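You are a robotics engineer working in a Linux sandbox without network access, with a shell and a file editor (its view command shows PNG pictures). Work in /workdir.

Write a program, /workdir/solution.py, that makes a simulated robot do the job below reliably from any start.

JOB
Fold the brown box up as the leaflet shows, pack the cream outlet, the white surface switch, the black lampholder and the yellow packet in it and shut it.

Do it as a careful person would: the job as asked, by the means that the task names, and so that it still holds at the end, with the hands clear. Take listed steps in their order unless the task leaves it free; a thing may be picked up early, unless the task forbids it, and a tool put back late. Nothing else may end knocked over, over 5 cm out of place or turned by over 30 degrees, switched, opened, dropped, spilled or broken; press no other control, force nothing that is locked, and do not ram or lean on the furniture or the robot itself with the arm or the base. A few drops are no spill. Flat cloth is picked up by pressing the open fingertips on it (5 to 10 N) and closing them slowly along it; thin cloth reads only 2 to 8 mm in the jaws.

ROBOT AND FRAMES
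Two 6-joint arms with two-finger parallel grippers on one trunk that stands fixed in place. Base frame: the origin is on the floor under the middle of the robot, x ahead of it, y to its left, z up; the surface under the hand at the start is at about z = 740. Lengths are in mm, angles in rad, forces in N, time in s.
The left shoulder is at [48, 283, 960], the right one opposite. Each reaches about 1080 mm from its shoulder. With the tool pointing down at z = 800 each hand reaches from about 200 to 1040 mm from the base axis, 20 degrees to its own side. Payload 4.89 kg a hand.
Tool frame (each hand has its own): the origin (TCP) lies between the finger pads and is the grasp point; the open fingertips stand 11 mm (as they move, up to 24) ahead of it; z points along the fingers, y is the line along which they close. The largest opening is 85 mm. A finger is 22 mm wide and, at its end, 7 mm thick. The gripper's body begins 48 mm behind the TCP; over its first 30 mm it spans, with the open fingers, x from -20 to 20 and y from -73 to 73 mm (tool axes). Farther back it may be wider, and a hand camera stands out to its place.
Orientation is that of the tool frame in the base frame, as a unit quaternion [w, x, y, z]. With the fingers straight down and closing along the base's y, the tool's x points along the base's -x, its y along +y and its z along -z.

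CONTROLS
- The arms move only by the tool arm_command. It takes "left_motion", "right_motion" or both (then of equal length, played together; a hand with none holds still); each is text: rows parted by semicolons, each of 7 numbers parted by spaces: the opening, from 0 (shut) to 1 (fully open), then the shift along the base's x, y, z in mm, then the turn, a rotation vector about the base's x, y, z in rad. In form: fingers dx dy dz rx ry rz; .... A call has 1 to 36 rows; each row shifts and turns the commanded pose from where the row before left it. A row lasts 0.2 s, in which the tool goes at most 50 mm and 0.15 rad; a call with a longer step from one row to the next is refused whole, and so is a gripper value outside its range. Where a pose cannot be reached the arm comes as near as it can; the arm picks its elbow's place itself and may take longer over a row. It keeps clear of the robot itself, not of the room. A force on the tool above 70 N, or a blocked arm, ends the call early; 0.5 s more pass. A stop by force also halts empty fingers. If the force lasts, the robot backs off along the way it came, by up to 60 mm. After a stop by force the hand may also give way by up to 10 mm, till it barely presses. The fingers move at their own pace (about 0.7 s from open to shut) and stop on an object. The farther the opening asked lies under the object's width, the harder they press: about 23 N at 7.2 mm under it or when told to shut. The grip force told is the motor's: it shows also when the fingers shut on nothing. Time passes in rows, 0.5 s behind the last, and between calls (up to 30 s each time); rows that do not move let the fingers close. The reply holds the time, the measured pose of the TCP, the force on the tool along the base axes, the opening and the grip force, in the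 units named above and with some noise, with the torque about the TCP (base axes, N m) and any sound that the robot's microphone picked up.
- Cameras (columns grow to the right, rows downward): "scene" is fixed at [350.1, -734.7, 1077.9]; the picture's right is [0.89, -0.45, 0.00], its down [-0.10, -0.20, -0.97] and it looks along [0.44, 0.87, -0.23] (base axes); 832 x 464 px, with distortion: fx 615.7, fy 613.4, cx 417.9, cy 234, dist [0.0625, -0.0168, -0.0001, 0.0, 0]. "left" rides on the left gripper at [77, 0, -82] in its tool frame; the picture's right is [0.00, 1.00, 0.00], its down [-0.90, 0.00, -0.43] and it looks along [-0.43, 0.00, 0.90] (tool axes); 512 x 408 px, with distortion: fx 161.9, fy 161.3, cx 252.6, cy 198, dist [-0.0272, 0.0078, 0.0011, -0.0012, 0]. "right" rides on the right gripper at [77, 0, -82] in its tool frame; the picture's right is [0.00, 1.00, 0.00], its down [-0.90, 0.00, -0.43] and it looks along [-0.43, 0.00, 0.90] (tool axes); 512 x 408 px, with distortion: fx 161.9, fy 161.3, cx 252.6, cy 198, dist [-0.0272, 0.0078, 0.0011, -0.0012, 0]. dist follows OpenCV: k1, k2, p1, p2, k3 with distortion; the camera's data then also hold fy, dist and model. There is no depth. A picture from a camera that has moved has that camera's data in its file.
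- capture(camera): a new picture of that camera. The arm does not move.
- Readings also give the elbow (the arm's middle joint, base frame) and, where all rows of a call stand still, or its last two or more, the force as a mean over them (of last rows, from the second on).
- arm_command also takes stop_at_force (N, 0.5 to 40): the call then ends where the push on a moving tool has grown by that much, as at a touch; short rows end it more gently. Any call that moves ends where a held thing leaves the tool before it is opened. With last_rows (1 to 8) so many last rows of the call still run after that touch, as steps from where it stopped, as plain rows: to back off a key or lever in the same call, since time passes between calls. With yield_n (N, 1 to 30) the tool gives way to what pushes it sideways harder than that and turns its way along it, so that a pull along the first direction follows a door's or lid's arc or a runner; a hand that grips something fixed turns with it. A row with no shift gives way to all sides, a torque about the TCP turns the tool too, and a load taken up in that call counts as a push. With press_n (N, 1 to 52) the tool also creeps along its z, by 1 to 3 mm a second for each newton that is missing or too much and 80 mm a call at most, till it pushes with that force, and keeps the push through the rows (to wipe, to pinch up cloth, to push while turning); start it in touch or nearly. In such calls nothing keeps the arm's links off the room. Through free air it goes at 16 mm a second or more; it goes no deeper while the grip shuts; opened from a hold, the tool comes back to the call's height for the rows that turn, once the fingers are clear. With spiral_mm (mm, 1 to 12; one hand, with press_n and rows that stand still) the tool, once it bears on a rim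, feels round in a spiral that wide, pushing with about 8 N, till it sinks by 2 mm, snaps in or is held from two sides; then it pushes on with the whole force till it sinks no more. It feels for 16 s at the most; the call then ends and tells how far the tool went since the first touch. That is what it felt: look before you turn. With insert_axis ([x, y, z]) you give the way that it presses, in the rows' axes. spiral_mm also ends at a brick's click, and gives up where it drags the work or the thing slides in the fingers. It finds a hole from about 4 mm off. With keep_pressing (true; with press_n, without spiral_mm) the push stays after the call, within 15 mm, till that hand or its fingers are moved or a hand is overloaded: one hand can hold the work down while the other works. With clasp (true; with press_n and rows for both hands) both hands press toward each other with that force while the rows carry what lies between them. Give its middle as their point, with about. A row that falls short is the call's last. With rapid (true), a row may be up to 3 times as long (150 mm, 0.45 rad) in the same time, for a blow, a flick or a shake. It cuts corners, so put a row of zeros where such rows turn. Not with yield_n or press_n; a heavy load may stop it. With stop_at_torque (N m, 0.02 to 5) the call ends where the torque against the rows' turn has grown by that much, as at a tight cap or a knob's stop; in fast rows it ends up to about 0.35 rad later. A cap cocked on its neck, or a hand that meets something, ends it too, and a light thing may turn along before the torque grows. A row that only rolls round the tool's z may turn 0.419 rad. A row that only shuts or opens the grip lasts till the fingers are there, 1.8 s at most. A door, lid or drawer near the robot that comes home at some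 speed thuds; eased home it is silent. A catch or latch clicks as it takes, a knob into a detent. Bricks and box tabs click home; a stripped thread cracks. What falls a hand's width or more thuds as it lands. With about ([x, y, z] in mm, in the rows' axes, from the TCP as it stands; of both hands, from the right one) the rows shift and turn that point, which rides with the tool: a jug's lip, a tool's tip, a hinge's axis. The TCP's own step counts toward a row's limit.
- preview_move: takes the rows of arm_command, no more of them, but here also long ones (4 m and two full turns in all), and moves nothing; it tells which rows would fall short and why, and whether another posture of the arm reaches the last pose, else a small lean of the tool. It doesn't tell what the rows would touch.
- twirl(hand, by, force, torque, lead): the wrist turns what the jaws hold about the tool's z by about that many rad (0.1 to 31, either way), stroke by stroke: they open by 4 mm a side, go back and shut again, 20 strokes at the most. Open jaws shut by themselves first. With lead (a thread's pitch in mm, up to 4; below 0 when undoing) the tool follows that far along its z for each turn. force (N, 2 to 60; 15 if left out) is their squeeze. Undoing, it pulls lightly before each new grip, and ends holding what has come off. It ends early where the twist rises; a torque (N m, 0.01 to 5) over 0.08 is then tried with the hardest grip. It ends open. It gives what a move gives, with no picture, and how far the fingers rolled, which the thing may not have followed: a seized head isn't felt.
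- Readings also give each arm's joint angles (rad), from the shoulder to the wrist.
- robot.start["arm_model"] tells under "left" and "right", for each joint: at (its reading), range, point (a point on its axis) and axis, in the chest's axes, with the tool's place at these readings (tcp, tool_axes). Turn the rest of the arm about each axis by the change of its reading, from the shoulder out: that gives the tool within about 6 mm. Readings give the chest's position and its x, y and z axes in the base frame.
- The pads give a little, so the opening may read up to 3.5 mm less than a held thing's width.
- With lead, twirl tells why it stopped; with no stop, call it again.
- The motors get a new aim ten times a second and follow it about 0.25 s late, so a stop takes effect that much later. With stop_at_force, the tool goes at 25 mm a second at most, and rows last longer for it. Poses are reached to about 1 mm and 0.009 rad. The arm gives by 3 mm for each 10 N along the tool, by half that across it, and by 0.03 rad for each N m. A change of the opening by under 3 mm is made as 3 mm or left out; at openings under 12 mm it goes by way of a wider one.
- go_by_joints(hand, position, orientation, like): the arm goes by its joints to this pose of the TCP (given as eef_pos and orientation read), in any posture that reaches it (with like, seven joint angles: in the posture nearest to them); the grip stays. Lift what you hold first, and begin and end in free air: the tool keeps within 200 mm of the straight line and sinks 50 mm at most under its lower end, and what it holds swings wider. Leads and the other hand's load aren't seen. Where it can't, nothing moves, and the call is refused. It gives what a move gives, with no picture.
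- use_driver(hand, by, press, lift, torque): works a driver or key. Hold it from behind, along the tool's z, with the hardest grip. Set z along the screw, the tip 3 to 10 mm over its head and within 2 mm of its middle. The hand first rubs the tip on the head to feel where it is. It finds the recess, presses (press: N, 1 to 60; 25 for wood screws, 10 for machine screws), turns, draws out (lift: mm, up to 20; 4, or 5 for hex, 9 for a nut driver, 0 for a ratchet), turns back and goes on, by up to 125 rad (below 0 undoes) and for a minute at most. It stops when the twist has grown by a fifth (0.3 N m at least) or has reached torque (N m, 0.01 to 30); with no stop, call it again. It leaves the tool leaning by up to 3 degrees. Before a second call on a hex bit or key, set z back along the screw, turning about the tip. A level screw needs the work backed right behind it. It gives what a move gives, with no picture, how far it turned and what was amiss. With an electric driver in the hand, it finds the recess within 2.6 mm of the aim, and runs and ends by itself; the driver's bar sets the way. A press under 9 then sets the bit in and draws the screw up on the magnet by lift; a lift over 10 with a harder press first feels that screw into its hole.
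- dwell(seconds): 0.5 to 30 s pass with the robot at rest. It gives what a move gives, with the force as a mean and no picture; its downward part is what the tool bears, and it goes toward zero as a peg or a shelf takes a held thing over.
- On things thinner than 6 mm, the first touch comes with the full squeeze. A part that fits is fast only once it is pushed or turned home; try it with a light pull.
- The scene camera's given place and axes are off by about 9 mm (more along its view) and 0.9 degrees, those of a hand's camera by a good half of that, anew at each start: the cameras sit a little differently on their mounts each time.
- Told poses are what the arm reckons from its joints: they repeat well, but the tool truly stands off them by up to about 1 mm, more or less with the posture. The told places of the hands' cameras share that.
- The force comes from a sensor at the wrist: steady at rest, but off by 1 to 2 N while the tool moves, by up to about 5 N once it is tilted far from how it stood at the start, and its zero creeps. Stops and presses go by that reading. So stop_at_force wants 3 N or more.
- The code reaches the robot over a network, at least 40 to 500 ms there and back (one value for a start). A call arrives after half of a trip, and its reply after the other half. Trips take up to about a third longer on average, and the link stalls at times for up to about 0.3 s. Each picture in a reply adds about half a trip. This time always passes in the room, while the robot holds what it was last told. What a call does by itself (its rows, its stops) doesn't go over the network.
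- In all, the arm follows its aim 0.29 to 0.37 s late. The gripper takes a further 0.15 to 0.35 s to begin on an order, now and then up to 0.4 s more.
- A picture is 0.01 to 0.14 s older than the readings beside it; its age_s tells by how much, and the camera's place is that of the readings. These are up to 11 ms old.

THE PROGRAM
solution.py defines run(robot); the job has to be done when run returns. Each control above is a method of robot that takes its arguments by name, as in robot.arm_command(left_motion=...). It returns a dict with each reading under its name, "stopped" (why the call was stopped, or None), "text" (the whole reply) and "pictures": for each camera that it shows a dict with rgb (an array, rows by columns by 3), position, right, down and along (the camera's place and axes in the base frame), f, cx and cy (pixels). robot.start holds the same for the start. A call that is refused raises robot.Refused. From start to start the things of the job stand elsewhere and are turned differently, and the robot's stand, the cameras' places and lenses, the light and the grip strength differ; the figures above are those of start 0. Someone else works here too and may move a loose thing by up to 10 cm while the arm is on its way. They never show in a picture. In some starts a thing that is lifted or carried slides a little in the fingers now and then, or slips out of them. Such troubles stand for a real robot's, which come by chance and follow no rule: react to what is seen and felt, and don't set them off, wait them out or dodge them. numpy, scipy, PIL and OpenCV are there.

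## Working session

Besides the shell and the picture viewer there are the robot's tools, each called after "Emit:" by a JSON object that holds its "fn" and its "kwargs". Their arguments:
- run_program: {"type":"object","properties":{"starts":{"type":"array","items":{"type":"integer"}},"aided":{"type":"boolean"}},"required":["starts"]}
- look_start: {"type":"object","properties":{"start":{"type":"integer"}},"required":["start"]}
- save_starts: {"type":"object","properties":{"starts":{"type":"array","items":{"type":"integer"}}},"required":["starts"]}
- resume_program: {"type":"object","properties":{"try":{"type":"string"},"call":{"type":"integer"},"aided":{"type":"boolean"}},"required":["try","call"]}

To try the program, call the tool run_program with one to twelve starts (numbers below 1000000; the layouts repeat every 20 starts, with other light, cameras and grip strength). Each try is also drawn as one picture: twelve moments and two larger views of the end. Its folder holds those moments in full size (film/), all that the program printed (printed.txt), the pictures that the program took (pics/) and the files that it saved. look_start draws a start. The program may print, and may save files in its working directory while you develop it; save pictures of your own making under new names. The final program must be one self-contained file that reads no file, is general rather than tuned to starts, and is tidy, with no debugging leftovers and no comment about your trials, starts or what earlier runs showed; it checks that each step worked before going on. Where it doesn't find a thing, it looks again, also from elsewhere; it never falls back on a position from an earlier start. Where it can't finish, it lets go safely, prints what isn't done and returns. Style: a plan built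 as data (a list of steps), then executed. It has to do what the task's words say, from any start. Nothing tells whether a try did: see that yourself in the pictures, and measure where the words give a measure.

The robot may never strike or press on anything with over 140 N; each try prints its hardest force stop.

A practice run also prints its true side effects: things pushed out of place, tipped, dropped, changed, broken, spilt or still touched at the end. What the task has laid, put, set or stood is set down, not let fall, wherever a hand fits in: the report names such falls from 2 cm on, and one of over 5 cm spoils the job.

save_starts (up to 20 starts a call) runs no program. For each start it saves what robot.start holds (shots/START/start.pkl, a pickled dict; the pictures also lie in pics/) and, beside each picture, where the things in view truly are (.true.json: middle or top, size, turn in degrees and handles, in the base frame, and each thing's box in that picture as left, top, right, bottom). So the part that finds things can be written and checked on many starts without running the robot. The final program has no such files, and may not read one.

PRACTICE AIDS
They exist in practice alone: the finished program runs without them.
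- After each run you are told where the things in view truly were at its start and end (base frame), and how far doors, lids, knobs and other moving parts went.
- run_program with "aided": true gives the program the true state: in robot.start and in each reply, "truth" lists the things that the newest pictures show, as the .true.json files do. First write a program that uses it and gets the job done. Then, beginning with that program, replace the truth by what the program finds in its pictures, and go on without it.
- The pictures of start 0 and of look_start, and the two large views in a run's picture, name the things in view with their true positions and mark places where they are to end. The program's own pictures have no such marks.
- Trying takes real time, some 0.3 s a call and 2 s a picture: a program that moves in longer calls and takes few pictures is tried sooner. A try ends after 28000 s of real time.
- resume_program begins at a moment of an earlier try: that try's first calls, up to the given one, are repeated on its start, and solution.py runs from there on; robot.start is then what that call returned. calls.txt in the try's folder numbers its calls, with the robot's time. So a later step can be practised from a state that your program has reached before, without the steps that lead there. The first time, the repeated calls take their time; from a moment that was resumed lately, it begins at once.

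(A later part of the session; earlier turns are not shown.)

```bash
cd /workdir && cat src/a_model.py src/d_arms.py
```

```text
"""Fold the brown mailer box, pack four things in it and shut it.

One hand pins the card to the table while the other folds. The card springs back, so each crease
is bent past its mark and held. The hand cameras measure the box before and after every step.

Lengths are in mm, angles in degrees. The box frame lies on the table under the middle of the
box's bottom, with x toward the lid and y to the left.
"""
import re
from collections import namedtuple

import cv2
import numpy as np
from scipy.ndimage import distance_transform_edt, label, map_coordinates
from scipy.optimize import least_squares
from scipy.spatial.transform import Rotation

TABLE = 740.0
CARD = 2.7
BOARD, BOARD_TOP = np.array([95.0, 110.0]), 10.0
HANDS = ("left", "right")
SIDE = {"left": 1, "right": -1}
OTHER = {"left": "right", "right": "left"}


class Failed(Exception):
    """A step did not have its effect."""


def sin(angle):
    return np.sin(np.radians(angle))


def cos(angle):
    return np.cos(np.radians(angle))


def wrap(angle, period=360):
    return (angle + period / 2) % period - period / 2


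def turn(vector):
    return Rotation.from_rotvec(np.radians(vector)).as_matrix()


def lay(points, place):
    """Takes xy points from a frame at place = (x, y, heading) to the base frame; both broadcast."""
    points, place = np.asarray(points, float), np.asarray(place, float)
    c, s = cos(place[..., 2]), sin(place[..., 2])
    return np.stack([place[..., 0] + c * points[..., 0] - s * points[..., 1],
                     place[..., 1] + s * points[..., 0] + c * points[..., 1]], -1)


def grid(*axes):
    return np.stack(np.meshgrid(*axes, indexing="ij"), -1).reshape(-1, len(axes)).astype(float)


def at_height(xy, z):
    return np.concatenate([xy, np.broadcast_to(np.asarray(z, float), xy.shape[:-1])[..., None]], -1)


# ---------------------------------------------------------------------------------------- the box

Panel = namedtuple("Panel", "parent hinge out outline")


def both_halves(half):
    return half + [(x, -y) for x, y in reversed(half)]


def make_panels():
    """The flat blank: each panel's parent, the middle of its hinge, the way it extends, its outline."""
    panels = {
        "bottom": (None, (81.5, 0), (-1, 0), both_halves([(-81.7, 91.4), (81.5, 91.4)])),
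        "front wall": ("bottom", (-81.7, 0), (-1, 0), both_halves([(-131, 92), (-81.7, 92)])),
        "wall top": ("front wall", (-131, 0), (-1, 0), both_halves([(-137.5, 88.6), (-131, 89.5)])),
        "inner wall": ("wall top", (-137.5, 0), (-1, 0), both_halves(
            [(-184.2, 33), (-187.1, 35), (-187.1, 66), (-184.2, 68), (-184.3, 85.8), (-137.5, 88.6)])),
        "back wall": (None, (81.5, 0), (1, 0), both_halves([(81.5, 92), (130.7, 92)])),
        "lid": ("back wall", (130.7, 0), (1, 0), both_halves([(130.7, 87.5), (283.6, 87.5)])),
        "flap": ("lid", (283.6, 0), (1, 0), both_halves([(283.6, 82.4), (324.8, 70.6)])),
    }
    for hand, s in SIDE.items():
        for name, parent, hinge, out, outline in [
            ("side", "bottom", (0, 91.4), (0, 1), [(-79, 91.4), (-79, 140.2), (79, 140.2), (79, 91.4)]),
            ("front ear", hand + " side", (-78.3, 116), (-1, 0),
             [(-78.3, 94), (-137.8, 94), (-138.1, 128.5), (-117.6, 138.7), (-78.3, 138.3)]),
            ("back ear", hand + " side", (78.3, 116), (1, 0),
             [(78.3, 94), (78.3, 138.2), (114.8, 138.7), (134.9, 128.6), (135, 94)]),
            ("wing", "lid", (210, 87.5), (0, 1), [(137, 87.5), (140.7, 98.4), (151, 109.9), (168.5, 120.9),
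                                                 (182.8, 128), (261.7, 128), (277.6, 87.5)]),
        ]:
            panels[f"{hand} {name}"] = (parent, (hinge[0], s * hinge[1]), (out[0], s * out[1]),
                                        [(x, s * y) for x, y in outline][::s])
    return {name: Panel(p[0], *(np.array(v, float) for v in p[1:])) for name, p in panels.items()}


def edge_samples(outline):
    """Points along a clockwise outline, with their outward normals."""
    points, normals = [], []
    for a, b in zip(outline, np.roll(outline, -1, 0)):
        length = np.linalg.norm(b - a)
        for d in np.arange(4, length - 3.9, 4):
            points.append(a + (b - a) * d / length)
            normals.append(np.array([a[1] - b[1], b[0] - a[0]]) / length)
    return np.array(points), np.array(normals)


PANELS = make_panels()
EDGES = {name: edge_samples(panel.outline) for name, panel in PANELS.items()}
PLACE = ("x", "y", "heading")


def panel_frames(box):
    """For a box (a dict of its place and its hinge angles): each panel's rotation and shift."""
    frames = {None: (turn([0, 0, box["heading"]]), np.array([box["x"], box["y"], TABLE]))}
    for name, panel in PANELS.items():
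        rotation, shift = frames[panel.parent]
        fold = turn(np.array([panel.out[1], -panel.out[0], 0]) * box.get(name, 0))
        pivot = np.array([*panel.hinge, CARD / 2])
        frames[name] = (rotation @ fold, shift + rotation @ (pivot - fold @ pivot))
    return frames


def on_panel(frame, xy, z=CARD / 2):
    return at_height(xy, z) @ frame[0].T + frame[1]


def rim_points(box):
    """Points along the panels' edges, in the box frame."""
    frames = panel_frames({**box, "x": 0, "y": 0, "heading": 0})
    return np.vstack([on_panel(frames[name], points[::4]) for name, (points, _) in EDGES.items()])


def box_points(box):
    """Points on the card and points on the table round it, in the box frame."""
    frames = panel_frames({**box, "x": 0, "y": 0, "heading": 0})
    card = np.vstack([on_panel(frames[name], (points - 3 * normals)[::4])
                      for name, (points, normals) in EDGES.items()])
    ring = grid(np.arange(-220, 360, 16), np.arange(-176, 177, 16))
    hulls = [cv2.convexHull(on_panel(frames[name], panel.outline)[:, :2].astype(np.float32))
             for name, panel in PANELS.items()]
    gap = np.array([-max(cv2.pointPolygonTest(hull, tuple(p), True) for hull in hulls) for p in ring])
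    return card, at_height(ring[(gap > 8) & (gap < 28)], TABLE)


def place_of(box):
    return np.array([box[name] for name in PLACE], float)


# ----------------------------------------------------------------------------------------- moving

# The point between the fingertips, z above the table. With roll 0 the jaws close along y and the
# camera is on the -x side; lean is the angle by which the wrist stands off toward x and y.
Pose = namedtuple("Pose", "x y z roll lean_x lean_y width", defaults=(0, 0, 0, 0))

DOWN = np.diag([-1.0, 1.0, -1.0])
ARM_BASE = {hand: np.array([60.0, 420.0 * s]) for hand, s in SIDE.items()}
WRIST = 266.0
OPEN = 85.0
HOVER, TRAVEL, HIGH = 80.0, 130.0, 334.0


def tool_axes(pose):
    return turn([-pose.lean_y, pose.lean_x, 0]) @ turn([0, 0, pose.roll]) @ DOWN


def tip_ahead(width):
    return np.interp(width, [0, 13, 26, 42, 51, 68, 85], [24, 24.3, 23.8, 22.2, 20.7, 16.8, 10.9])


def tcp(pose):
    return np.array([pose.x, pose.y, TABLE + pose.z]) - tool_axes(pose)[:, 2] * tip_ahead(pose.width)


def wrist_reach(z):
    """How far from its arm's base a wrist can be at this height above the table."""
    return np.hypot(np.sqrt(780 ** 2 - (TABLE + z - 960) ** 2) + 100, 127) - 8


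def shifted(pose, place):
    x, y = lay(pose[:2], place)
    lean_x, lean_y = lay(pose[4:6], (0, 0, place[2]))
    return Pose(x, y, pose.z, pose.roll + place[2], lean_x, lean_y, pose.width)


class Arms:
    """Moves the hands through poses that are given in the frame at self.place."""

    def __init__(self, robot):
        self.robot, self.reading, self.place = robot, robot.start, np.zeros(3)
        self.aim = {hand: Pose(0, 0, 0, width=OPEN) for hand in HANDS}
        self.sync(*HANDS)

    def measured(self, hand):
        aim = self.aim[hand]
        axes = Rotation.from_quat(np.roll(self.reading[hand + "_orientation"], -1)).as_matrix()
        slant = np.linalg.norm(axes[:2, 2]) + 1e-9
        lean = -axes[:2, 2] / slant * np.degrees(np.arctan2(slant, -axes[2, 2]))
        upright = turn([lean[1], -lean[0], 0]) @ axes @ DOWN
        roll = aim.roll + wrap(np.degrees(np.arctan2(upright[1, 0], upright[0, 0])) - aim.roll)
        tip = self.reading[hand + "_eef_pos"] + axes[:, 2] * tip_ahead(aim.width) - (0, 0, TABLE)
        return Pose(*tip, roll, *lean, aim.width)

    def sync(self, *hands):
        self.aim.update({hand: self.measured(hand) for hand in hands})

    def from_base(self, pose):
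        return shifted(pose, (*lay(-self.place[:2], (0, 0, -self.place[2])), -self.place[2]))

    def at(self, hand, **changes):
        return self.from_base(self.measured(hand))._replace(**changes)

    def in_base(self, hand, pose):
        """The pose in the base frame, leaning toward the arm's base if it is out of reach upright."""
        pose = shifted(pose, self.place)
        wrist = pose[:3] - tool_axes(pose)[:, 2] * WRIST
        back = ARM_BASE[hand] - wrist[:2]
        excess = np.clip(np.linalg.norm(back) - wrist_reach(wrist[2]), 0, 150)
        lean = pose[4:6] + back / np.linalg.norm(back) * np.degrees(np.arcsin(excess / WRIST))
        return pose._replace(lean_x=lean[0], lean_y=lean[1])

    def fill_in(self, hands, goals, step, swing):
        """The poses, one for each hand and row, on straight lines from the present aims through the goals."""
        way = [[self.aim[hand] for hand in hands]]
        for goal in goals:
            start = [a._replace(width=b.width) for a, b in zip(way[-1], goal)]
            count = max(max(np.linalg.norm(tcp(b) - tcp(a)) / step, np.linalg.norm(np.subtract(b, a)[3:6]) / swing)
                        for a, b in zip(start, goal))
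            line = np.linspace(start, goal, int(count) + 2)[int(start == way[-1]):]
            way += [[Pose(*pose) for pose in poses] for poses in line]
        return way[1:]

    def row(self, hand, pose):
        before, self.aim[hand] = self.aim[hand], pose
        twist = Rotation.from_matrix(tool_axes(pose) @ tool_axes(before).T).as_rotvec()
        return " ".join(f"{v:.5f}" for v in [pose.width / OPEN, *(tcp(pose) - tcp(before)), *twist])

    def move(self, paths, step, swing=7.5, still=0, carrying=False, **options):
        """Runs each hand's list of poses, step mm and swing degrees a row, and then still rows of rest.
        Returns whether a touch that was asked for ended it."""
        goals = [[self.in_base(hand, pose) for hand, pose in zip(paths, poses)] for poses in zip(*paths.values())]
        way = self.fill_in(paths, goals + goals[-1:] * still, step, swing)
        while way:
            part, way = way[:36], way[36:]
            motion = {hand + "_motion": ";".join(self.row(hand, poses[i]) for poses in part)
                      for i, hand in enumerate(paths)}
            self.reading = self.robot.arm_command(**motion, **options)
            stop = self.reading["stopped"]
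            if stop or "press_n" in options:
                self.sync(*paths)
            if stop and "as was asked" in stop:
                return True
            if stop and (carrying or "left the tool" not in stop):
                raise Failed(stop)
            if stop:
                row = int(re.search(r"row (\d+)", stop)[1])
                way = self.fill_in(paths, part[min(row, len(part) - 1):] + way, step, swing)
        return False

    def is_at(self, hand, goal, tolerance):
        now, goal = self.measured(hand), self.in_base(hand, goal)
        return np.max(np.abs(np.subtract(now, goal))) < tolerance

    def travel(self, step=44, **goals):
        """Takes one hand or both through free air, each to one pose."""
        for tolerance in (1.5, 3, 3):
            if all(self.is_at(hand, goal, tolerance) for hand, goal in goals.items()):
                return
            self.sync(*goals)
            self.move({hand: [goal] for hand, goal in goals.items()}, step, still=1)
        if not all(self.is_at(hand, goal, 6) for hand, goal in goals.items()):
            raise Failed("a hand does not get to its place")

    def go(self, hand, *poses, step=44):
        for pose in poses:
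            self.travel(step, **{hand: pose})

    def push(self, hand, *poses, step=8, **options):
        """Follows the poses whatever the card does."""
        return self.move({hand: poses}, step, **options)

    def touch(self, hand, pose, force=4, step=2):
        """Goes toward the pose until the hand meets something. Returns whether it did."""
        return self.push(hand, pose, step=step, stop_at_force=force)

    def grip(self, hand, width):
        self.sync(hand)
        self.push(hand, self.at(hand, width=width), step=20, still=5)
        return self.reading[hand + "_grip_width"]

    def press(self, hand, pose, force, **options):
        """Comes down on a surface at the pose and bears on it."""
        self.sync(hand)
        if self.touch(hand, pose._replace(z=pose.z + 10), 8, 5):
            raise Failed("the hand meets something above its place")
        if not self.touch(hand, pose._replace(z=pose.z - 7), 5):
            raise Failed("the hand finds nothing to press on")
        self.push(hand, self.at(hand), still=5, press_n=force, insert_axis=[0, 0, -1], **options)

    def wait(self, seconds):
        self.reading = self.robot.dwell(seconds=seconds)
```

```bash
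cd /workdir && cat src/f_steps.py
```

```text
# -------------------------------------------------------------------------------------- the steps

FINGER = 11.0


def outward(hand):
    """The roll at which a hand's jaws close along x and its camera points away from the other hand."""
    return -90 * SIDE[hand]


def steps_between(start, end, size):
    return np.linspace(start, end, int(abs(end - start) / size) + 2)


class Crease:
    """Poses of shut fingers across a hinge: out is from the hinge to the side of the fingers."""

    def __init__(self, job, step, name, length):
        self.arms, self.hand, self.pose, self.length = job.arms, step.hand, step.work[0], length
        self.out = PANELS[name].out
        self.foot = self.pose[:2] - self.out * ((self.pose[:2] - PANELS[name].hinge) @ self.out)
        self.edge, self.z = length, 0

    def __call__(self, out, z):
        x, y = self.foot + self.out * (out + FINGER)
        return self.pose._replace(x=x, y=y, z=z)

    def now(self):
        pose = self.arms.at(self.hand)
        return (pose[:2] - self.foot) @ self.out - FINGER, pose.z

    def catch(self, angle, bite):
        """Sets the fingers down beside the edge of a panel that rests at this angle, and feels for it."""
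        arms, hand = self.arms, self.hand
        out, z = self.length * cos(angle), max(self.length * sin(angle) - 10, -5)
        arms.go(hand, self(out + 9, z + 70))
        if arms.touch(hand, self(out + 9, z + 14), 8, 5):
            raise Failed("something lies beside the edge")
        arms.push(hand, self(out + 9, z), step=3, still=2)
        self.z = self.now()[1] - 0.5
        arms.push(hand, self(out + 9, self.z), self(out - bite, self.z), step=3, still=4)
        self.edge = self.now()[0]

    def arc(self, start, end):
        return [(self.length * (cos(start) - cos(a)), self.length * (sin(a) - sin(start)))
                for a in steps_between(start, end, 5)]

    def along(self, way, bite):
        return [self(self.edge - bite - inward, self.z + up) for inward, up in way]

    def drag(self, way, bite, still=0):
        """Takes the edge along by friction, through points (in, up) from where it rests. The fingers
        aim bite mm into the card, and the arm's give makes the force. Returns whether it is still there."""
        poses = self.along(way, bite)
        self.arms.push(self.hand, poses[0], step=3, still=3)
        self.arms.push(self.hand, *poses[1:], step=5, still=still)
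        return self.now()[0] - (self.edge - way[-1][0]) > -0.7 * bite

    def loosen(self, way, bite):
        """Only the very fingertips get hold of a flat edge. This raises it a little and eases it
        back, after which it rests high enough for a firm hold."""
        back = way[:len(way) // 3:-1]
        for _ in range(3):
            held = self.drag(way, bite, still=10)
            self.arms.push(self.hand, *self.along(back, 0.6 * bite), *self.along([(0, back[-1][1]), (0, 0)], -5), step=5)
            if held:
                return

    def bend(self, start, end, radius):
        """Follows a standing panel from one angle to another."""
        way = []
        for a in steps_between(start, end, 10):
            if a <= 90:
                out, z = self.length * cos(a), min(self.length * sin(a) - 10, radius * sin(a) + 1)
            else:
                out, z = radius * cos(a), radius * sin(a) + CARD / 2 * (1 - cos(a))
            way.append(self(out + CARD / 2 * sin(a), max(z, 1)))
        self.arms.push(self.hand, *way, step=20)


def fold_over(job, step):
    """Bends one panel past its mark, holds it till the crease has set and lets it back gently."""
    (name, fold), = step.folds.items()
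    length = np.max((PANELS[name].outline - PANELS[name].hinge) @ PANELS[name].out)
    crease, now = Crease(job, step, name, length), job.box.get(name, 0)
    job.pin(step)
    if now < 30:
        crease.catch(now, 5)
        if now < 12:
            crease.loosen(crease.arc(0, 21), 7.5)
        crease.drag(crease.arc(max(now, 6), 50), 5.5)
        now, peak = 50, fold.peak
    else:
        job.arms.go(step.hand, crease(length * cos(now) + 15, 65), crease(length * cos(now) + 15, 25), step=20)
        peak = min(fold.peak + (fold.angle - now) / 0.6, fold.peak + 12)
    crease.bend(now, peak, length * 0.73)
    job.arms.wait(12)
    crease.bend(peak, min(55, fold.angle - 20), length * 0.73)


def turn_in_ears(job, step):
    """Sweeps each ear of a side inward and pinches it against the side, then straightens the side."""
    arms, hand, s = job.arms, step.hand, SIDE[step.hand]
    job.pin(step)
    for end in (-1, 1):
        def jaws(x, y, z=9, width=50, lean=0):
            return Pose(end * x, s * y, z, 0, 0, s * lean, width)

        arms.go(hand, jaws(135, 137, 70, 22, 12))
        if arms.touch(hand, jaws(135, 137, 11, 22, 12), 8, 5):
            raise Failed("something lies beside the ear")
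        arms.push(hand, jaws(135, 130, 11, 22, 12), jaws(135, 128, 11, 50, 12), still=2)
        arms.push(hand, *[jaws(x, y, 11, lean=12) for x, y in [(135, 122), (129, 100), (116, 85)]],
                  jaws(100, 84.5), jaws(56, 84.5), step=6, swing=3)
        arms.push(hand, jaws(56, 84.5, width=18), still=14)
        arms.push(hand, jaws(56, 84.5), still=4)
        arms.push(hand, jaws(75, 84.5, 90), step=20)
    clear = Pose(0, s * 125, 35, outward(hand))
    arms.go(hand, clear._replace(z=90), clear)
    arms.push(hand, clear._replace(y=s * 101), still=2)
    arms.push(hand, clear)


def straddle(hand, y, x, z, tilt, width):
    """Open jaws across a wall that runs along y, with the tip of the pad on the -x side at x, z."""
    return Pose(x + width / 2 * cos(tilt), y, z + width / 2 * sin(tilt), outward(hand), -tilt, 0, width)


def roll_front_wall(job, step):
    """Lifts the front wall by its edge so that it curls, rolls it over the ears and clicks it in."""
    arms, hand, y = job.arms, step.hand, 30
    links = np.array([49.3, 6.5, 46.8])

    def curl(shapes, rest=0):
        slopes = np.cumsum(shapes, 1)
        return list(zip(links.sum() - cos(slopes) @ links, np.maximum(sin(slopes) @ links - rest, 0)))

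    job.pin(step)
    if job.box.get("front wall", 0) < 15:
        crease = Crease(job, step, "front wall", links.sum())
        start = [(0, 0, 0), (4, 2, 2), (9, 5, 5), (13, 9, 9), (17, 13, 12)]
        crease.catch(0, 3.5)
        crease.loosen(curl(start), 3.5)
        crease.z = max(crease.z, -0.5)
        crease.drag(curl(start + [(22, 35, 13), (28, 60, 13), (40, 65, 13), (55, 65, 13), (74, 65, 13)], 8), 3)
        arms.wait(5)
        arms.push(hand, crease(38, 95), crease(68, 100), step=15)
    arms.go(hand, straddle(hand, y, -170, 100, 20, 42), straddle(hand, y, -170, 55, 20, 42))
    arms.push(hand, *[straddle(hand, y, *point, 42) for point in [
        (-145, 52, 25), (-125, 48, 30), (-100, 44, 30), (-88, 40, 30), (-84, 32, 30), (-84, 24, 25)]],
        step=5, swing=3, still=2)
    for z, tilt, width in [(22, 16, 37), (21, 7, 31), (20, 0, 26), (7, 0, 29), (7, 0, 24), (7, 0, 18), (7, 0, 12), (7, 0, 6)]:
        arms.push(hand, straddle(hand, y, -84, z, tilt, width), step=5, swing=3, still=2)
    arms.push(hand, straddle(hand, y, -90, 7, 0, 22), still=3)
    top = Pose(-77, y, 52, outward(hand))
    arms.go(hand, straddle(hand, y, -90, 75, 0, 22), top._replace(z=75), step=20)
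    arms.press(hand, top, 30)


def raise_back_wall(job, step):
    """Lifts the flat lid by the edge of its flap until the back wall stands."""
    crease, now = Crease(job, step, "back wall", 243.3), job.box.get("back wall", 0)
    job.pin(step)
    crease.catch(now, 4)
    if now < 5:
        crease.loosen(crease.arc(0, 28), 4.5)
    crease.drag(crease.arc(max(now, 2), 46), 4)
    crease.bend(48, 94, crease.length - 10)
    job.arms.wait(2)
    crease.bend(94, 45, crease.length - 10)
    job.arms.push(step.hand, crease(235, 162), step=10)
    job.arms.go(step.hand, crease(235, 230), crease(0, 230))


def lay_lid_down(job, step):
    """Presses the lid back on to the table, where its flap and wings can be creased."""
    arms, hand = job.arms, step.hand
    crease = Crease(job, step, "back wall", 150)
    job.pin(step)
    way = [crease(150 * cos(a) - 2 * FINGER, 150 * sin(a) + CARD) for a in steps_between(70, 5, 8)]
    arms.go(hand, way[0])
    arms.push(hand, *way, step=15)
    arms.push(hand, crease(150 - 2 * FINGER, CARD - 2), step=3)
    arms.wait(12)
    arms.push(hand, arms.at(hand, z=70), step=5)


def raise_lid(job, step):
    """Takes the lid by its left wing and stands it up until the back wall's crease has set."""
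    arms, hand = job.arms, step.hand

    def on_wing(a, width, back=0):
        out, up = 130 + back * sin(20), 16 + back * cos(20)
        return Pose(81.5 + out * cos(a) - up * sin(a), 87.5 if width == 0 else 92,
                    CARD / 2 + out * sin(a) + up * cos(a), 0, 20 - a, 0, width)

    job.pin(step)
    now = job.box["back wall"] + 0.6 * job.box["lid"]
    arms.go(hand, on_wing(now, 44, 50))
    if arms.touch(hand, on_wing(now, 44), 8, 5):
        raise Failed("the fingers land on the wing")
    arms.push(hand, on_wing(now, 0), still=5)
    arms.push(hand, *[on_wing(a, 0) for a in steps_between(now, 90, 5)], step=20, swing=3.5)
    arms.wait(10)
    arms.push(hand, *[on_wing(a, 0) for a in steps_between(90, 56, 5)], step=20, swing=3.5)
    arms.push(hand, on_wing(56, 44), still=5)
    arms.go(hand, on_wing(56, 44, 60), Pose(40, 130, 200))


def pack(job, step):
    """Takes a thing from where it lies and sets it down in its slot."""
    arms, hand, item = job.arms, step.hand, step.item
    above = Pose(*item.slot, item.grasp + 70, width=item.squeeze)
    arms.go(OTHER[hand], step.hold[0])
    arms.go(hand, Pose(0, -190, TRAVEL, width=OPEN))
    grasp = job.reach_for(hand, item)
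    arms.go(hand, grasp._replace(z=arms.at(hand).z))
    if arms.touch(hand, grasp, 6, 5):
        raise Failed(f"the fingers land on the {item.name}")
    if abs(arms.grip(hand, item.squeeze) - item.width) > 6:
        arms.grip(hand, grasp.width)
        raise Failed(f"the {item.name} is not in the jaws")
    try:
        arms.push(hand, arms.at(hand, z=above.z), step=15, carrying=True)
        arms.push(hand, above, step=25, still=1, carrying=True)
        if job.follow_box():
            arms.push(hand, above, step=25, still=1, carrying=True)
    finally:
        if not arms.touch(hand, arms.at(hand, z=item.grasp + 11), 5, 5):
            arms.touch(hand, arms.at(hand, z=item.grasp - 4), 3)
        arms.grip(hand, item.width + 8)


def behind_lid(hand, angle, lid, width, inset, tilt):
    """Open jaws whose far pad lies on the outside of the lid, inset from the flap's crease.
    angle is the lid's slope, of which at least lid is in the lid's own crease."""
    wall, out = min(90, angle - lid), 152.9 - inset
    x = 81.5 + 49.2 * cos(wall) + out * cos(angle) + CARD / 2 * sin(angle)
    z = CARD / 2 + 49.2 * sin(wall) + out * sin(angle) - CARD / 2 * cos(angle)
    return straddle(hand, 35, x - width * cos(tilt), z - width * sin(tilt), tilt, width)


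def shut(job, step):
    """Pushes the lid over, squeezes its flap in behind the front wall and presses the lid home.
    The other hand first holds the front wall down and then backs the box up from behind."""
    arms, hand, other = job.arms, step.hand, OTHER[step.hand]
    lid = job.box["lid"]
    slope = job.box["back wall"] + lid

    def on_lid(angle, width=76, tilt=-15):
        return behind_lid(hand, angle, lid, width, np.interp(angle, [90, 128], [12, 35]), tilt)

    arms.go(hand, arms.at(hand, z=280))
    job.pin(step, 20)
    clear = behind_lid(hand, slope - 10, lid, 76, 0, -15)
    arms.go(hand, clear._replace(z=280), clear, step=20)
    arms.push(hand, *map(on_lid, steps_between(slope - 5, 125, 5)), step=10)
    arms.push(hand, *map(on_lid, (128, 131, 134, 137)), step=3, stop_at_force=6)
    for width in (68, 60, 53):
        arms.push(hand, on_lid(137, width), still=2)
    pin, backstop = step.hold[:2]
    arms.go(other, pin._replace(x=pin.x - 15, z=pin.z + 15), pin._replace(x=-110, y=-170, z=110, width=40),
            *[backstop._replace(x=120, y=y, z=z) for y, z in [(-170, 110), (-100, 70), (backstop.y, backstop.z)]])
    arms.push(other, backstop, step=5)
    arms.push(hand, *[on_lid(angle, width, angle + bias - 180) for angle, width, bias in [
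        (141, 52, 30), (145, 49, 33), (149, 46, 37), (153, 43, 41), (156, 42, 42)]], step=3, swing=3)
    for point in [(-67, 62, 25), (-68, 58, 20), (-76, 57, 10), (-76, 54, 0), (-76, 50, 0)]:
        arms.push(hand, straddle(hand, 35, *point, 42), step=3, swing=3, stop_at_force=10)
    arms.wait(10)
    arms.go(other, backstop._replace(x=115), step=3)
    arms.go(other, backstop._replace(x=120, y=-120, z=100))
    arms.go(hand, arms.at(hand, z=80), step=3)


# --------------------------------------------------------------------------------------- the plan

# work and hold: the outermost poses of the working hand and of the other; hold[0] pins the box.
# look: the x from which the result is inspected. folds: the hinge angles that are then measured.
# sets: those that follow from them.
Step = namedtuple("Step", "name action hand work hold look folds sets item", defaults=({}, {}, None))
Fold = namedtuple("Fold", "angle least most peak", defaults=(-20, 180, None))


def pin_at(hand, x, y, width=60, roll=None):
    return [Pose(x, y, CARD, outward(hand) if roll is None else roll, width=width)]


def side_step(hand):
    s = SIDE[hand]
    return Step(f"raise the {hand} side", fold_over, hand, [Pose(0, s * 160, 0, outward(hand))],
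                pin_at(OTHER[hand], 0, -s * 55), 60, {f"{hand} side": Fold(81, 70, 100, 136)})


def ears_step(hand):
    s = SIDE[hand]
    return Step(f"turn in the {hand} ears", turn_in_ears, hand,
                [Pose(x, s * 135, 11, 0, 0, s * 12, 40) for x in (-135, 135)], pin_at(OTHER[hand], 0, -s * 55), 60,
                {f"{hand} {ear}": Fold(85, 60) for ear in ("front ear", "back ear")})


def wing_step(hand):
    s = SIDE[hand]
    return Step(f"fold the {hand} wing", fold_over, hand, [Pose(205, s * 148, 0, outward(hand))],
                pin_at(OTHER[hand], 195, -s * 55, 50), 220, {f"{hand} wing": Fold(93, 86, 110, 159)})


SHUT = Step("shut the lid", shut, "left",
            [behind_lid("left", 32, 0, 76, -80, -15), straddle("left", 35, -67, 62, 25, 42)],
            [Pose(-80, -45, 52, 0, -30, 0, 50), Pose(93.9, 5, 30, 0, 0, -25, 40), Pose(120, -170, 110, 0, 0, -25, 40)],
            60, {"back wall": Fold(88, 78), "lid": Fold(92, 84)}, {"flap": 88})


def pack_step(item):
    """A box with things in it is not slid again, so packing needs the room for shutting too."""
    return Step(f"pack the {item.name}", pack, "right", [Pose(*item.slot, 15, width=item.width), *SHUT.hold],
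                [Pose(0, 230, TRAVEL), *SHUT.work], 40, item=item)


PLAN = [
    side_step("right"),
    side_step("left"),
    ears_step("left"),
    ears_step("right"),
    Step("roll in the front wall", roll_front_wall, "left",
         [Pose(-204, 18, 0), straddle("left", 30, -170, 55, 20, 42), straddle("left", 30, -125, 48, 30, 42)],
         pin_at("right", 45, -30, 30, 135), 55,
         {"front wall": Fold(90, 82, 100), "wall top": Fold(90), "inner wall": Fold(90)},
         {"wall top": 90, "inner wall": 90, "left side": 89, "right side": 89}),
    Step("raise the back wall", raise_back_wall, "left", [Pose(345, 52, 0)], pin_at("right", 0, -50, 50), 40,
         {"back wall": Fold(35, 22), "lid": Fold(0)}),
    Step("lay the lid down", lay_lid_down, "left", [Pose(122, 55, 144), Pose(220, 55, CARD)],
         pin_at("right", 0, -50, 50), 40, {"back wall": Fold(8, -5, 20), "lid": Fold(0)}),
    Step("fold the flap", fold_over, "left", [Pose(345, 35, 0)], pin_at("right", 165, -45), 240,
         {"flap": Fold(68, 58, 88, 118)}),
    wing_step("left"),
    wing_step("right"),
    Step("stand the lid up", raise_lid, "left", [Pose(230, 92, 60, 0, 20, 0, 44), Pose(65, 88, 131, 0, -70)],
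         pin_at("right", 0, -45, 50), 40, {"back wall": Fold(42, 30), "lid": Fold(0)}),
    *map(pack_step, ITEMS),
    SHUT,
]
```

```bash
cd /workdir && cat src/g_job.py src/e_room.py; cat dev/hook.py dev/build.sh
```

```text
class Job:
    """Carries out the plan and keeps track of the box."""

    def __init__(self, robot):
        self.robot, self.arms = robot, Arms(robot)
        self.mounts = {hand: np.zeros(7) for hand in HANDS}
        self.box = self.board = self.room = None

    def view(self, hand):
        return View(hand, self.robot.capture(camera=hand)["pictures"][hand], self.mounts[hand])

    def keep(self, box):
        self.box, self.arms.place = box, place_of(box)

    def survey(self):
        """Finds the blank, calibrates the hand cameras on it and maps what stands round it."""
        arms = self.arms
        arms.travel(**{hand: arms.at(hand, z=HIGH) for hand in HANDS})
        for y in (30, 130, -70):
            views = []
            for x in (720, 470):
                arms.travel(**{hand: Pose(x, y + 200 * s, HIGH, width=OPEN) for hand, s in SIDE.items()})
                views += map(self.view, HANDS)
            box = search_box(views[::2], {}, [(600, 200, heading) for heading in (0, 90, 180, 270)], 240, 45)
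            middle, close = lay((40, 0), place_of(box)), []
            for hand, s in SIDE.items():
                away = middle - ARM_BASE[hand]
                x, y = ARM_BASE[hand] + away * min(1, 850 / np.linalg.norm(away))
                arms.go(OTHER[hand], Pose(470, middle[1] - s * 350, HIGH, width=OPEN))
                for roll, z in ((0, 240), (-90, 160), (90, 160), (0, 100)):
                    arms.go(hand, Pose(x + 20 * cos(roll), y + 20 * sin(roll), z, roll, width=OPEN))
                    close.append(self.view(hand))
                arms.go(hand, Pose(470, middle[1] + s * 350, HIGH, width=OPEN))
            box, _, count = fit_box(views + close, box, {"x": 20, "y": 20, "heading": 5}, (14, 9, 4, 2, 2), True)
            if count > 1500:
                self.keep(box)
                self.board = find_board(views[1::2])[1]
                self.room = Room(views + close, box, self.board)
                return
            for mount in self.mounts.values():
                mount[:] = 0
        raise Failed("the blank is not to be seen")

    def locate(self, views, box, hinges=()):
        """Measures the place of a box that is thought to be as given, and searches for it if it is
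        not there. The named hinges may have any angle and are measured too."""
        spread = {name: 15 if name in hinges else 4 for name in box} | {"x": 8, "y": 8, "heading": 3}
        for lost in (False, True):
            found = box = search_box(views, box, [place_of(box)], 120, 40) if lost else box
            if hinges:
                found = best_angles(views, box, hinges)
                rough = fit_box(views, found, spread, (9, 4))[0]
                found = best_angles(views, box | {name: rough[name] for name in PLACE}, hinges)
            found, error, count = fit_box(views, found, spread)
            if count > 40 and conflict(views, found) < 0.02 and max(error[name] for name in PLACE) < 2:
                return box | {name: found[name] for name in box if name in (*PLACE, *hinges, "back wall", "lid")}
        raise Failed("the box is not to be seen")

    def follow_box(self):
        """Looks whether the box is still in its place. Returns True if it has been moved."""
        box = self.locate([self.view(hand) for hand in HANDS], self.box)
        moved = effort(place_of(box), self.arms.place) > 8
        if moved:
            self.keep(box)
        return moved

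    def slide(self, goal):
        """Slides the box under two fingertips. They can only turn it while it moves, so they stir."""
        arms, start = self.arms, self.arms.place
        arms.go("left", Pose(0, 0, TRAVEL, width=OPEN), Pose(0, 0, 65, width=OPEN))
        arms.touch("left", Pose(0, 0, 12, width=OPEN), 8, 5)
        shift, swing = lay(goal[:2] - start[:2], (0, 0, -start[2])), goal[2] - start[2]
        rounds = np.ceil(max(abs(swing) - np.linalg.norm(shift) / 10, 0) / 5)
        way = []
        for t in np.linspace(0, 1, 2 + 10 * int(rounds)):
            radius = 9 * min(1, 3 * rounds * t, 3 * rounds * (1 - t))
            x, y = 1.08 * t * shift + lay((radius, 0), (0, 0, 360 * rounds * t))
            way.append(Pose(x, y, CARD - 4, 1.08 * t * swing, width=OPEN))
        arms.push("left", way[0], step=3, still=1)
        arms.push("left", *way[1:], step=10, swing=1.2, still=1)
        arms.go("left", arms.at("left", z=TRAVEL))
        self.keep(self.box | dict(zip(PLACE, goal)))
        arms.go("left", Pose(40, 0, 170, width=OPEN))
        self.keep(self.locate([self.view("left")], self.box))

    def make_room(self, steps):
        """Slides the box to where the next steps have room, unless the first one has room as it is."""
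        arms, room = self.arms, self.room
        if room.step_margin(steps[0], self.box, arms.place) > -1:
            return
        goal, served = room.station(steps, self.box)
        arms.go("right", arms.from_base(Pose(min(goal[0], self.box["x"]), min(goal[1], self.box["y"]) - 280, 230)))
        for _ in range(10):
            self.slide(room.next_place(self.box, goal))
            shapes = shapes_before(served, self.box)
            margin = min(room.step_margin(step, box, arms.place) for step, box in zip(served, shapes))
            if margin > 3 or effort(arms.place, goal) < 6:
                return
        if room.step_margin(steps[0], self.box, arms.place) < -10:
            raise Failed("the box does not slide to where there is room")

    def to_lookouts(self, x):
        """Lifts both hands and takes them, each on its own side, to where they see the box."""
        arms = self.arms
        for hand in sorted(HANDS, key=lambda hand: abs(arms.reading[hand + "_ft_force"][2])):
            if arms.at(hand).z < TRAVEL - 5:
                arms.go(hand, arms.at(hand, z=TRAVEL))
        arms.travel(**{hand: arms.at(hand, y=s * max(120, s * arms.at(hand).y)) for hand, s in SIDE.items()})
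        arms.travel(**{hand: lookouts(hand, x)[0] for hand in HANDS})

    def pin(self, step, force=35):
        """Brings the working hand above its work, pins the box with the other and measures the box."""
        arms, other, pin = self.arms, OTHER[step.hand], step.hold[0]
        ready = {hand: pose._replace(z=max(TRAVEL, arms.at(hand).z if hand == step.hand else 0))
                 for hand, pose in ((step.hand, step.work[0]), (other, pin))}
        arms.travel(**{hand: pose._replace(y=SIDE[hand] * max(120, abs(pose.y))) for hand, pose in ready.items()})
        arms.travel(**ready)
        arms.go(other, pin._replace(z=pin.z + 62))
        arms.press(other, pin, force, keep_pressing=True)
        before, on_lid = arms.place, pin.x > 131
        tipped = {"bottom": self.box.get("back wall", 0), "back wall": 0, "lid": 0} if on_lid else {}
        box = self.locate([self.view(hand) for hand in HANDS], self.box | tipped)
        self.keep(self.box | {name: box[name] for name in PLACE} if on_lid else box)
        if effort(before, arms.place) > 15:
            raise Failed("the box has been moved")

    def reach_for(self, hand, item):
        """Finds a thing and brings the open hand over it, till it is seen to lie where the hand
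        came for. Returns the pose to grasp it in."""
        arms = self.arms
        for x, y in [*(self.board[:2] + [(30, 0), (30, 110), (-70, 60), (-70, -60), (30, -110)]), arms.place[:2]]:
            arms.go(hand, arms.at(hand, z=150), arms.from_base(Pose(x, y, 150, width=OPEN)))
            seen = spot_item(self.view(hand), item, (x, y), 260)
            for _ in range(4):
                if seen is None:
                    break
                aimed = seen
                arms.go(hand, *[arms.from_base(aimed._replace(z=z, width=OPEN)) for z in (arms.at(hand).z, HOVER)])
                seen = spot_item(self.view(hand), item, aimed[:2], 130)
                if seen and np.hypot(seen.x - aimed.x, seen.y - aimed.y) < 10:
                    return arms.from_base(seen._replace(roll=aimed.roll + wrap(seen.roll - aimed.roll, item.period)))
        raise Failed(f"the {item.name} is not to be seen")

    def is_packed(self, hand, item):
        arms = self.arms
        arms.go(hand, arms.at(hand, z=max(HOVER, arms.at(hand).z)), Pose(*item.slot, HOVER, width=OPEN))
        self.follow_box()
        return spot_item(self.view(hand), item, lay(item.slot, arms.place), 15) is not None

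    def inspect(self, step):
        """Looks at the box and tells whether the step has had its effect."""
        if step.item:
            return self.is_packed(step.hand, step.item)
        self.to_lookouts(step.look)
        views = [self.view(hand) for hand in HANDS]
        self.arms.travel(**{hand: lookouts(hand, step.look)[1] for hand in HANDS})
        views += map(self.view, HANDS)
        self.keep(self.locate(views, folded(self.box, step), step.folds))
        done = all(fold.least <= self.box[name] <= fold.most for name, fold in step.folds.items())
        if done:
            self.box |= step.sets
        return done

    def perform(self, steps):
        """Does the first of the steps, again if need be, until it is seen to be done."""
        step = steps[0]
        for _ in range(5):
            self.make_room(steps)
            try:
                step.action(self, step)
            except Failed as trouble:
                print(f"{step.name}: {trouble}")
            if self.inspect(step):
                return
        raise Failed("it does not work")

    def clear_hands(self):
        for hand in HANDS:
            self.arms.go(hand, self.arms.at(hand, z=250))


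def run(robot):
    job, steps = Job(robot), list(PLAN)
    try:
        job.survey()
        while steps:
            job.perform(steps)
            print("done:", steps.pop(0).name)
    except (Failed, robot.Refused) as trouble:
        print(f"stopped: {trouble}\nnot done: " + ", ".join(step.name for step in steps))
    job.clear_hands()


# ------------------------------------------------------------------------------------ making room

class Room:
    """What stands round the box. All that the views do not show as bare table counts as tall, and
    so does all behind it; only the board with its things is low."""

    CELL, CORNER, SHAPE = 4, np.array([100, -500]), (280, 350)

    def __init__(self, views, box, board):
        cells = grid(*map(np.arange, self.SHAPE)) * self.CELL + self.CORNER
        free = np.zeros(len(cells), bool)
        for view in views:
            blank = cv2.dilate(view.silhouette(box), np.ones((5, 5), np.uint8))
            bare = cv2.blur(np.float32(view.table | (blank > 0)), (3, 3))
            free |= view.read(bare, view.project(at_height(cells, TABLE))) > 0.6
        free = cv2.morphologyEx(np.uint8(free).reshape(self.SHAPE), cv2.MORPH_CLOSE, np.ones((3, 3))) > 0
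        middle = int((box["y"] - self.CORNER[1]) / self.CELL)
        first = np.argmax(free[:, middle - 50:middle + 50].mean(1) > 0.7)
        self.edge = self.CORNER[0] + first * self.CELL - 25
        free[:first + 3] = True
        beyond = np.max(abs(lay(cells - board[:2], (0, 0, -board[2]))) - BOARD, 1).reshape(self.SHAPE)
        tall = np.maximum.accumulate(~free & (beyond > 14), 0)
        self.gaps = {name: (distance_transform_edt(~taken) - distance_transform_edt(taken)) * self.CELL
                     for name, taken in (("tall", tall), ("any", tall | (beyond < 0)))}

    def gap(self, kind, points, places):
        cells = (lay(points, places) - self.CORNER) / self.CELL
        return map_coordinates(self.gaps[kind], cells.reshape(-1, 2).T, order=1, mode="nearest").reshape(cells.shape[:-1])

    def card_margin(self, box, places):
        """By how much the box, at each of the places, is clear of things and of the table's edge."""
        rim, places = rim_points(box), places[..., None, :]
        clear = self.gap("any", rim[:, :2], places) - np.where(rim[:, 2] > TABLE + 65, 45, 6)
        corners = lay(PANELS["bottom"].outline, places)[..., 0]
        return np.minimum(clear.min(-1), corners.min(-1) - self.edge - 6)

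    def hand_margin(self, hand, pose, places):
        """By how much the hand, at a pose in the box frame, is clear of things and within its reach."""
        def point(*offset):
            return pose[:3] + tool_axes(pose) @ offset

        margins = [self.gap("tall", point(77, 0, -106)[:2], places) - 35]
        for s in (1, -1):
            finger = point(0, s * (pose.width / 2 + 3), 0)
            margins.append(self.gap("tall", point(0, s * 30, -90)[:2], places) - 42)
            margins.append(self.gap("any" if finger[2] < 50 else "tall", finger[:2], places) - 17)
        if pose.z <= 0:
            margins.append(abs(lay(pose[:2], places)[..., 0] - self.edge) - 22)
        wrist = point(0, 0, -WRIST)
        xy = lay(wrist[:2], places)
        away = {name: np.linalg.norm(xy - base, axis=-1) for name, base in ARM_BASE.items()}
        spare = wrist_reach(wrist[2]) + (35 if pose.z < TRAVEL else 90) - away[hand]
        return np.min([*margins, away["left"] - 290, away["right"] - 290, xy[..., 0] - 210, spare], 0)

    def step_margin(self, step, box, places):
        hands = [self.hand_margin(hand, pose, places)
                 for hand, poses in ((step.hand, step.work), (OTHER[step.hand], step.hold))
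                 for pose in [*poses, *lookouts(hand, step.look)]]
        return np.min([*hands, self.card_margin(box, places), 3 * (32 - abs(places[..., 2]))], 0)

    def station(self, steps, box):
        """Where to lay the box so that as many of the next steps as can be have room.
        Returns that place and the steps that it serves."""
        places = grid(self.edge + np.arange(90, 340, 8), box["y"] + np.arange(-160, 161, 8),
                      np.arange(-25, 26, 5))
        margins = np.minimum.accumulate([self.step_margin(step, shape, places)
                                         for step, shape in zip(steps, shapes_before(steps, box))], 0)
        served = np.maximum(np.sum(margins > 8, 0), 1)
        spare = np.minimum(margins[served - 1, np.arange(len(places))], 25)
        best = np.argmax(15 * served + np.where(spare > 8, 2, 20) * (spare - 8) - effort(place_of(box), places) / 12)
        return places[best], steps[:served[best]]

    def next_place(self, box, goal):
        """Where to slide the box next, on a short way to the goal along which it meets nothing."""
        start = place_of(box)
        vias = start + grid(np.arange(-120, 121, 30), np.arange(-180, 181, 30),
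                            np.linspace(0, goal[2] - start[2], 5))
        vias = np.vstack([goal, vias[effort(start, vias) > 25]])
        share = np.linspace(0, 1, 9)[:, None, None]
        margins = self.card_margin(box, np.vstack([start + share * (vias - start), vias + share * (goal - vias)]))
        clear = np.minimum(margins.min(0), min(margins[0, 0] - 2, margins[-1, 0] - 2, 15))
        via = vias[np.argmax(20 * clear - effort(start, vias) - effort(vias, goal))]
        return start + (via - start) * min(1, 170 / max(effort(start, via), 1))


def effort(start, goal):
    return np.linalg.norm((goal - start)[..., :2], axis=-1) + 3 * abs(goal - start)[..., 2]


def lookouts(hand, x):
    """Where a hand waits and looks from, above its own side of the box, and where it takes a second look."""
    return Pose(x, 120 * SIDE[hand], TRAVEL), Pose(x - 65, 80 * SIDE[hand], TRAVEL)


def folded(box, step):
    return box | {name: fold.angle for name, fold in step.folds.items()} | step.sets


def shapes_before(steps, box):
    for step in steps:
        yield box
        box = folded(box, step)


# ======================= development only =======================
import pickle, time
np.set_printoptions(precision=1, suppress=True, linewidth=200)
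SH={'front wall':'F','wall top':'T','inner wall':'I','left side':'Ls','right side':'Rs','left front ear':'Lf','right front ear':'Rf','left back ear':'Lb','right back ear':'Rb','back wall':'B','lid':'lid','left wing':'Lw','right wing':'Rw','flap':'fl','bottom':'tip'}
TN={k:'brown box '+k.replace(' wing',' lid wing').replace('flap','lid flap') for k in SH}
class Spy:
    def __init__(s,r): s.r=r; s.start=r.start; s.Refused=r.Refused; s.n=DEV.get('call',0); s.T={}; s.fresh={}; s.log=open('trace.txt','w'); s.job=None; s.la={}; s.note(r.start); s.t=0
    def note(s,r):
        s.fresh={t['name']:t for t in r.get('truth',[])}; s.T.update(s.fresh)
    def angles(s): return {k:s.fresh[n]['now'] for k,n in TN.items() if 'now' in s.fresh.get(n,{})}
    def place(s):
        T=s.fresh
        if 'brown box' not in T: return None
        t=T['brown box']; a=t['yaw']+90; A=[a]; C=[]
        for n,k in (('front wall',1),('back wall',-1)):
            if 'brown box '+n in T: x=T['brown box '+n]['axis']; A.append(a+wrap(np.degrees(np.arctan2(-k*x[0],k*x[1]))-a))
        a=np.mean([x for x in A if abs(x-a)<2])
        if 'brown box back wall' in T and t['tilt']>1: return np.array([*(np.array(T['brown box back wall']['pivot'][:2])-lay((81.5,0),(0,0,a))),wrap(a)])
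        C=[t['centre'][:2]]+[np.array(T['brown box '+n]['pivot'][:2])-lay(p,(0,0,a)) for n,p in {'front wall':(-81.7,0),'back wall':(81.5,0),'left side':(0,91.4),'right side':(0,-91.4)}.items() if 'brown box '+n in T]
        return np.array([*np.mean(C,0),wrap(a)])
    def say(s,*a): print(*a); print(*a,file=s.log,flush=True)
    def __getattr__(s,name):
        def call(**kw):
            r=getattr(s.r,name)(**kw); s.n+=1; s.note(r)
            if name!='capture':
                s.t=r['time_s']; A=s.job.arms; old=A.reading; A.reading=r; o=f"{s.n} {s.t:.0f}s "+' '.join(k for k in kw if 'motion' not in k)
                for h in HANDS:
                    if h+'_motion' in kw or name=='dwell':
                        p=A.at(h); f=np.array(r[h+'_ft_force'],float); f[:2]=lay(f[:2],(0,0,-A.place[2]))
                        o+=f" {h[0]}({p.x:.0f},{p.y:.0f},{p.z:.1f} r{p.roll:.0f} l{p.lean_x:.0f},{p.lean_y:.0f} w{r[h+'_grip_width']:.0f}) f{np.round(f).astype(int).tolist()}".replace(', ',',')
                A.reading=old
                o+=' '+' '.join(f'{SH[k]}{v:.0f}' for k,v in s.angles().items() if abs(v)>1.5 and abs(v-s.la.get(k,0))>1.5); s.la={**s.la,**{k:v for k,v in s.angles().items() if abs(v-s.la.get(k,0))>1.5}}
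                print(o,'STOP' if r['stopped'] else '',file=s.log,flush=True)
                for l in r['text'].split('\n'):
                    if not l.startswith(('stops so','time_s','left_','right_','chest','left joints','right joints','stopped')): s.say(f'  {s.n}>',l[:190])
            return r
        return call
LOOKS=[]
_locate=Job.locate
def locate(self,views,box,hinges=()):
    S=self.robot; rec=dict(n=S.n,views=[(v.hand,v.picture,v.mount.copy()) for v in views],box=dict(box),hinges=list(hinges),place=S.place(),angles=S.angles()); LOOKS.append(rec)
    pickle.dump(rec,open(f'look{S.n:04d}.pkl','wb')); t=time.time()
    b=_locate(self,views,box,hinges); p=S.place(); A=S.angles()
    o=f"  {S.n} at {place_of(b)} moved {place_of(b)-place_of(box)}"+(f" err {place_of(b)-p}" if p is not None else '')+' '+' '.join(f"{SH[k]}{b[k]:.0f}"+(f"/{A[k]:.0f}" if k in A else '') for k in b if k in SH and (k in hinges or abs(b[k]-A.get(k,b[k]))>5))+f' c{conflict(views,b):.3f} {time.time()-t:.0f}s'
    print(o,file=S.log,flush=True)
    if hinges or (p is not None and effort(p,place_of(b))>3) or effort(place_of(b),place_of(box))>6: print(o)
    return b
Job.locate=locate
def _note(self,tag):
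    S=self.robot; S.capture(camera='scene'); print('  note',tag,' '.join(f'{SH[k]}{v:.0f}' for k,v in S.angles().items() if k in ('back wall','lid','flap')),file=S.log,flush=True)
Job.note=_note
_spot=spot_item
def spot_item(view,item,near,within):
    S=SPY[0]; r=_spot(view,item,near,within); t=S.T.get(item.name)
    pickle.dump(dict(view=(view.hand,view.picture,view.mount.copy()),item=item.name,near=np.array(near),within=within,truth={i.name:S.T.get(i.name) for i in ITEMS}),open(f'spot{S.n:04d}_{len(SPY)}.pkl','wb')); SPY.append(0)
    o=f'  {S.n} spot {item.name[:5]} '+('none' if r is None else f'{np.array(r[:4])}')
    if r and t: o+=f" err {np.array([r.x-t['centre'][0],r.y-t['centre'][1],wrap(r.roll-t['yaw']-90,item.period)])}"
    print(o,file=S.log,flush=True); return r
SPY=[]
_perform=Job.perform
def perform(self,steps):
    S=self.robot; i=len(PLAN)-len(steps); self.arms.wait(0.5)
    pickle.dump({k:(v.__dict__ if k=='room' else v) for k,v in self.__dict__.items() if k not in('robot','arms')}|{'aim':{h:tuple(p) for h,p in self.arms.aim.items()}},open(f'state{i}.pkl','wb'))
    S.say(f"[{i}] call {S.n} {S.t:.0f}s margin {self.room.step_margin(steps[0],self.box,self.arms.place):.0f}")
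    if i>=DEV.get('until',99): raise Failed('dev end')
    _perform(self,steps)
Job.perform=perform
_survey=Job.survey
def survey(self):
    self.robot.job=self
    if 'state' in DEV:
        d=pickle.load(open(DEV['state'],'rb')); room=Room.__new__(Room); room.__dict__.update(d.pop('room')); aim=d.pop('aim')
        self.__dict__.update(d,room=room); self.arms.aim={h:Pose(*p) for h,p in aim.items()}; self.keep(self.box); self.arms.sync(*HANDS)
        if self.robot.start.get('truth') is not None: self.robot.capture(camera='scene')
    else:
        _survey(self); p=self.robot.place(); print('survey',self.arms.place,'err',None if p is None else self.arms.place-p,'edge',self.room.edge,'board',self.board)
Job.survey=survey
_run=run
def run(robot):
    global PLAN
    FULL=PLAN
    class Part(list):
        def __iter__(s): return iter(FULL[DEV.get('first',0):])
    PLAN=Part(FULL); SPY.append(Spy(robot)); _run(SPY[0])
#!/bin/bash
# build.sh            -> final program
# build.sh dev [until] -> with hooks;  build.sh res TRY STEP [until] -> resume (prints the call number)
cd /workdir
cat src/*.py > solution.py
if [ "$1" = dev ]; then echo "DEV=dict(until=${2:-99})" >> solution.py; cat dev/hook.py >> solution.py; fi
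if [ "$1" = res ]; then d=$(ls -d runs/$2*); c=$(grep "^\[$3\] call" $d/printed.txt | awk '{print $3}'); echo "resume $d call $c"
  echo "DEV=dict(first=$3,until=${4:-99},call=$c,state='/workdir/$d/state$3.pkl')" >> solution.py; cat dev/hook.py >> solution.py; fi
python -c "exec(open('solution.py').read())"
```

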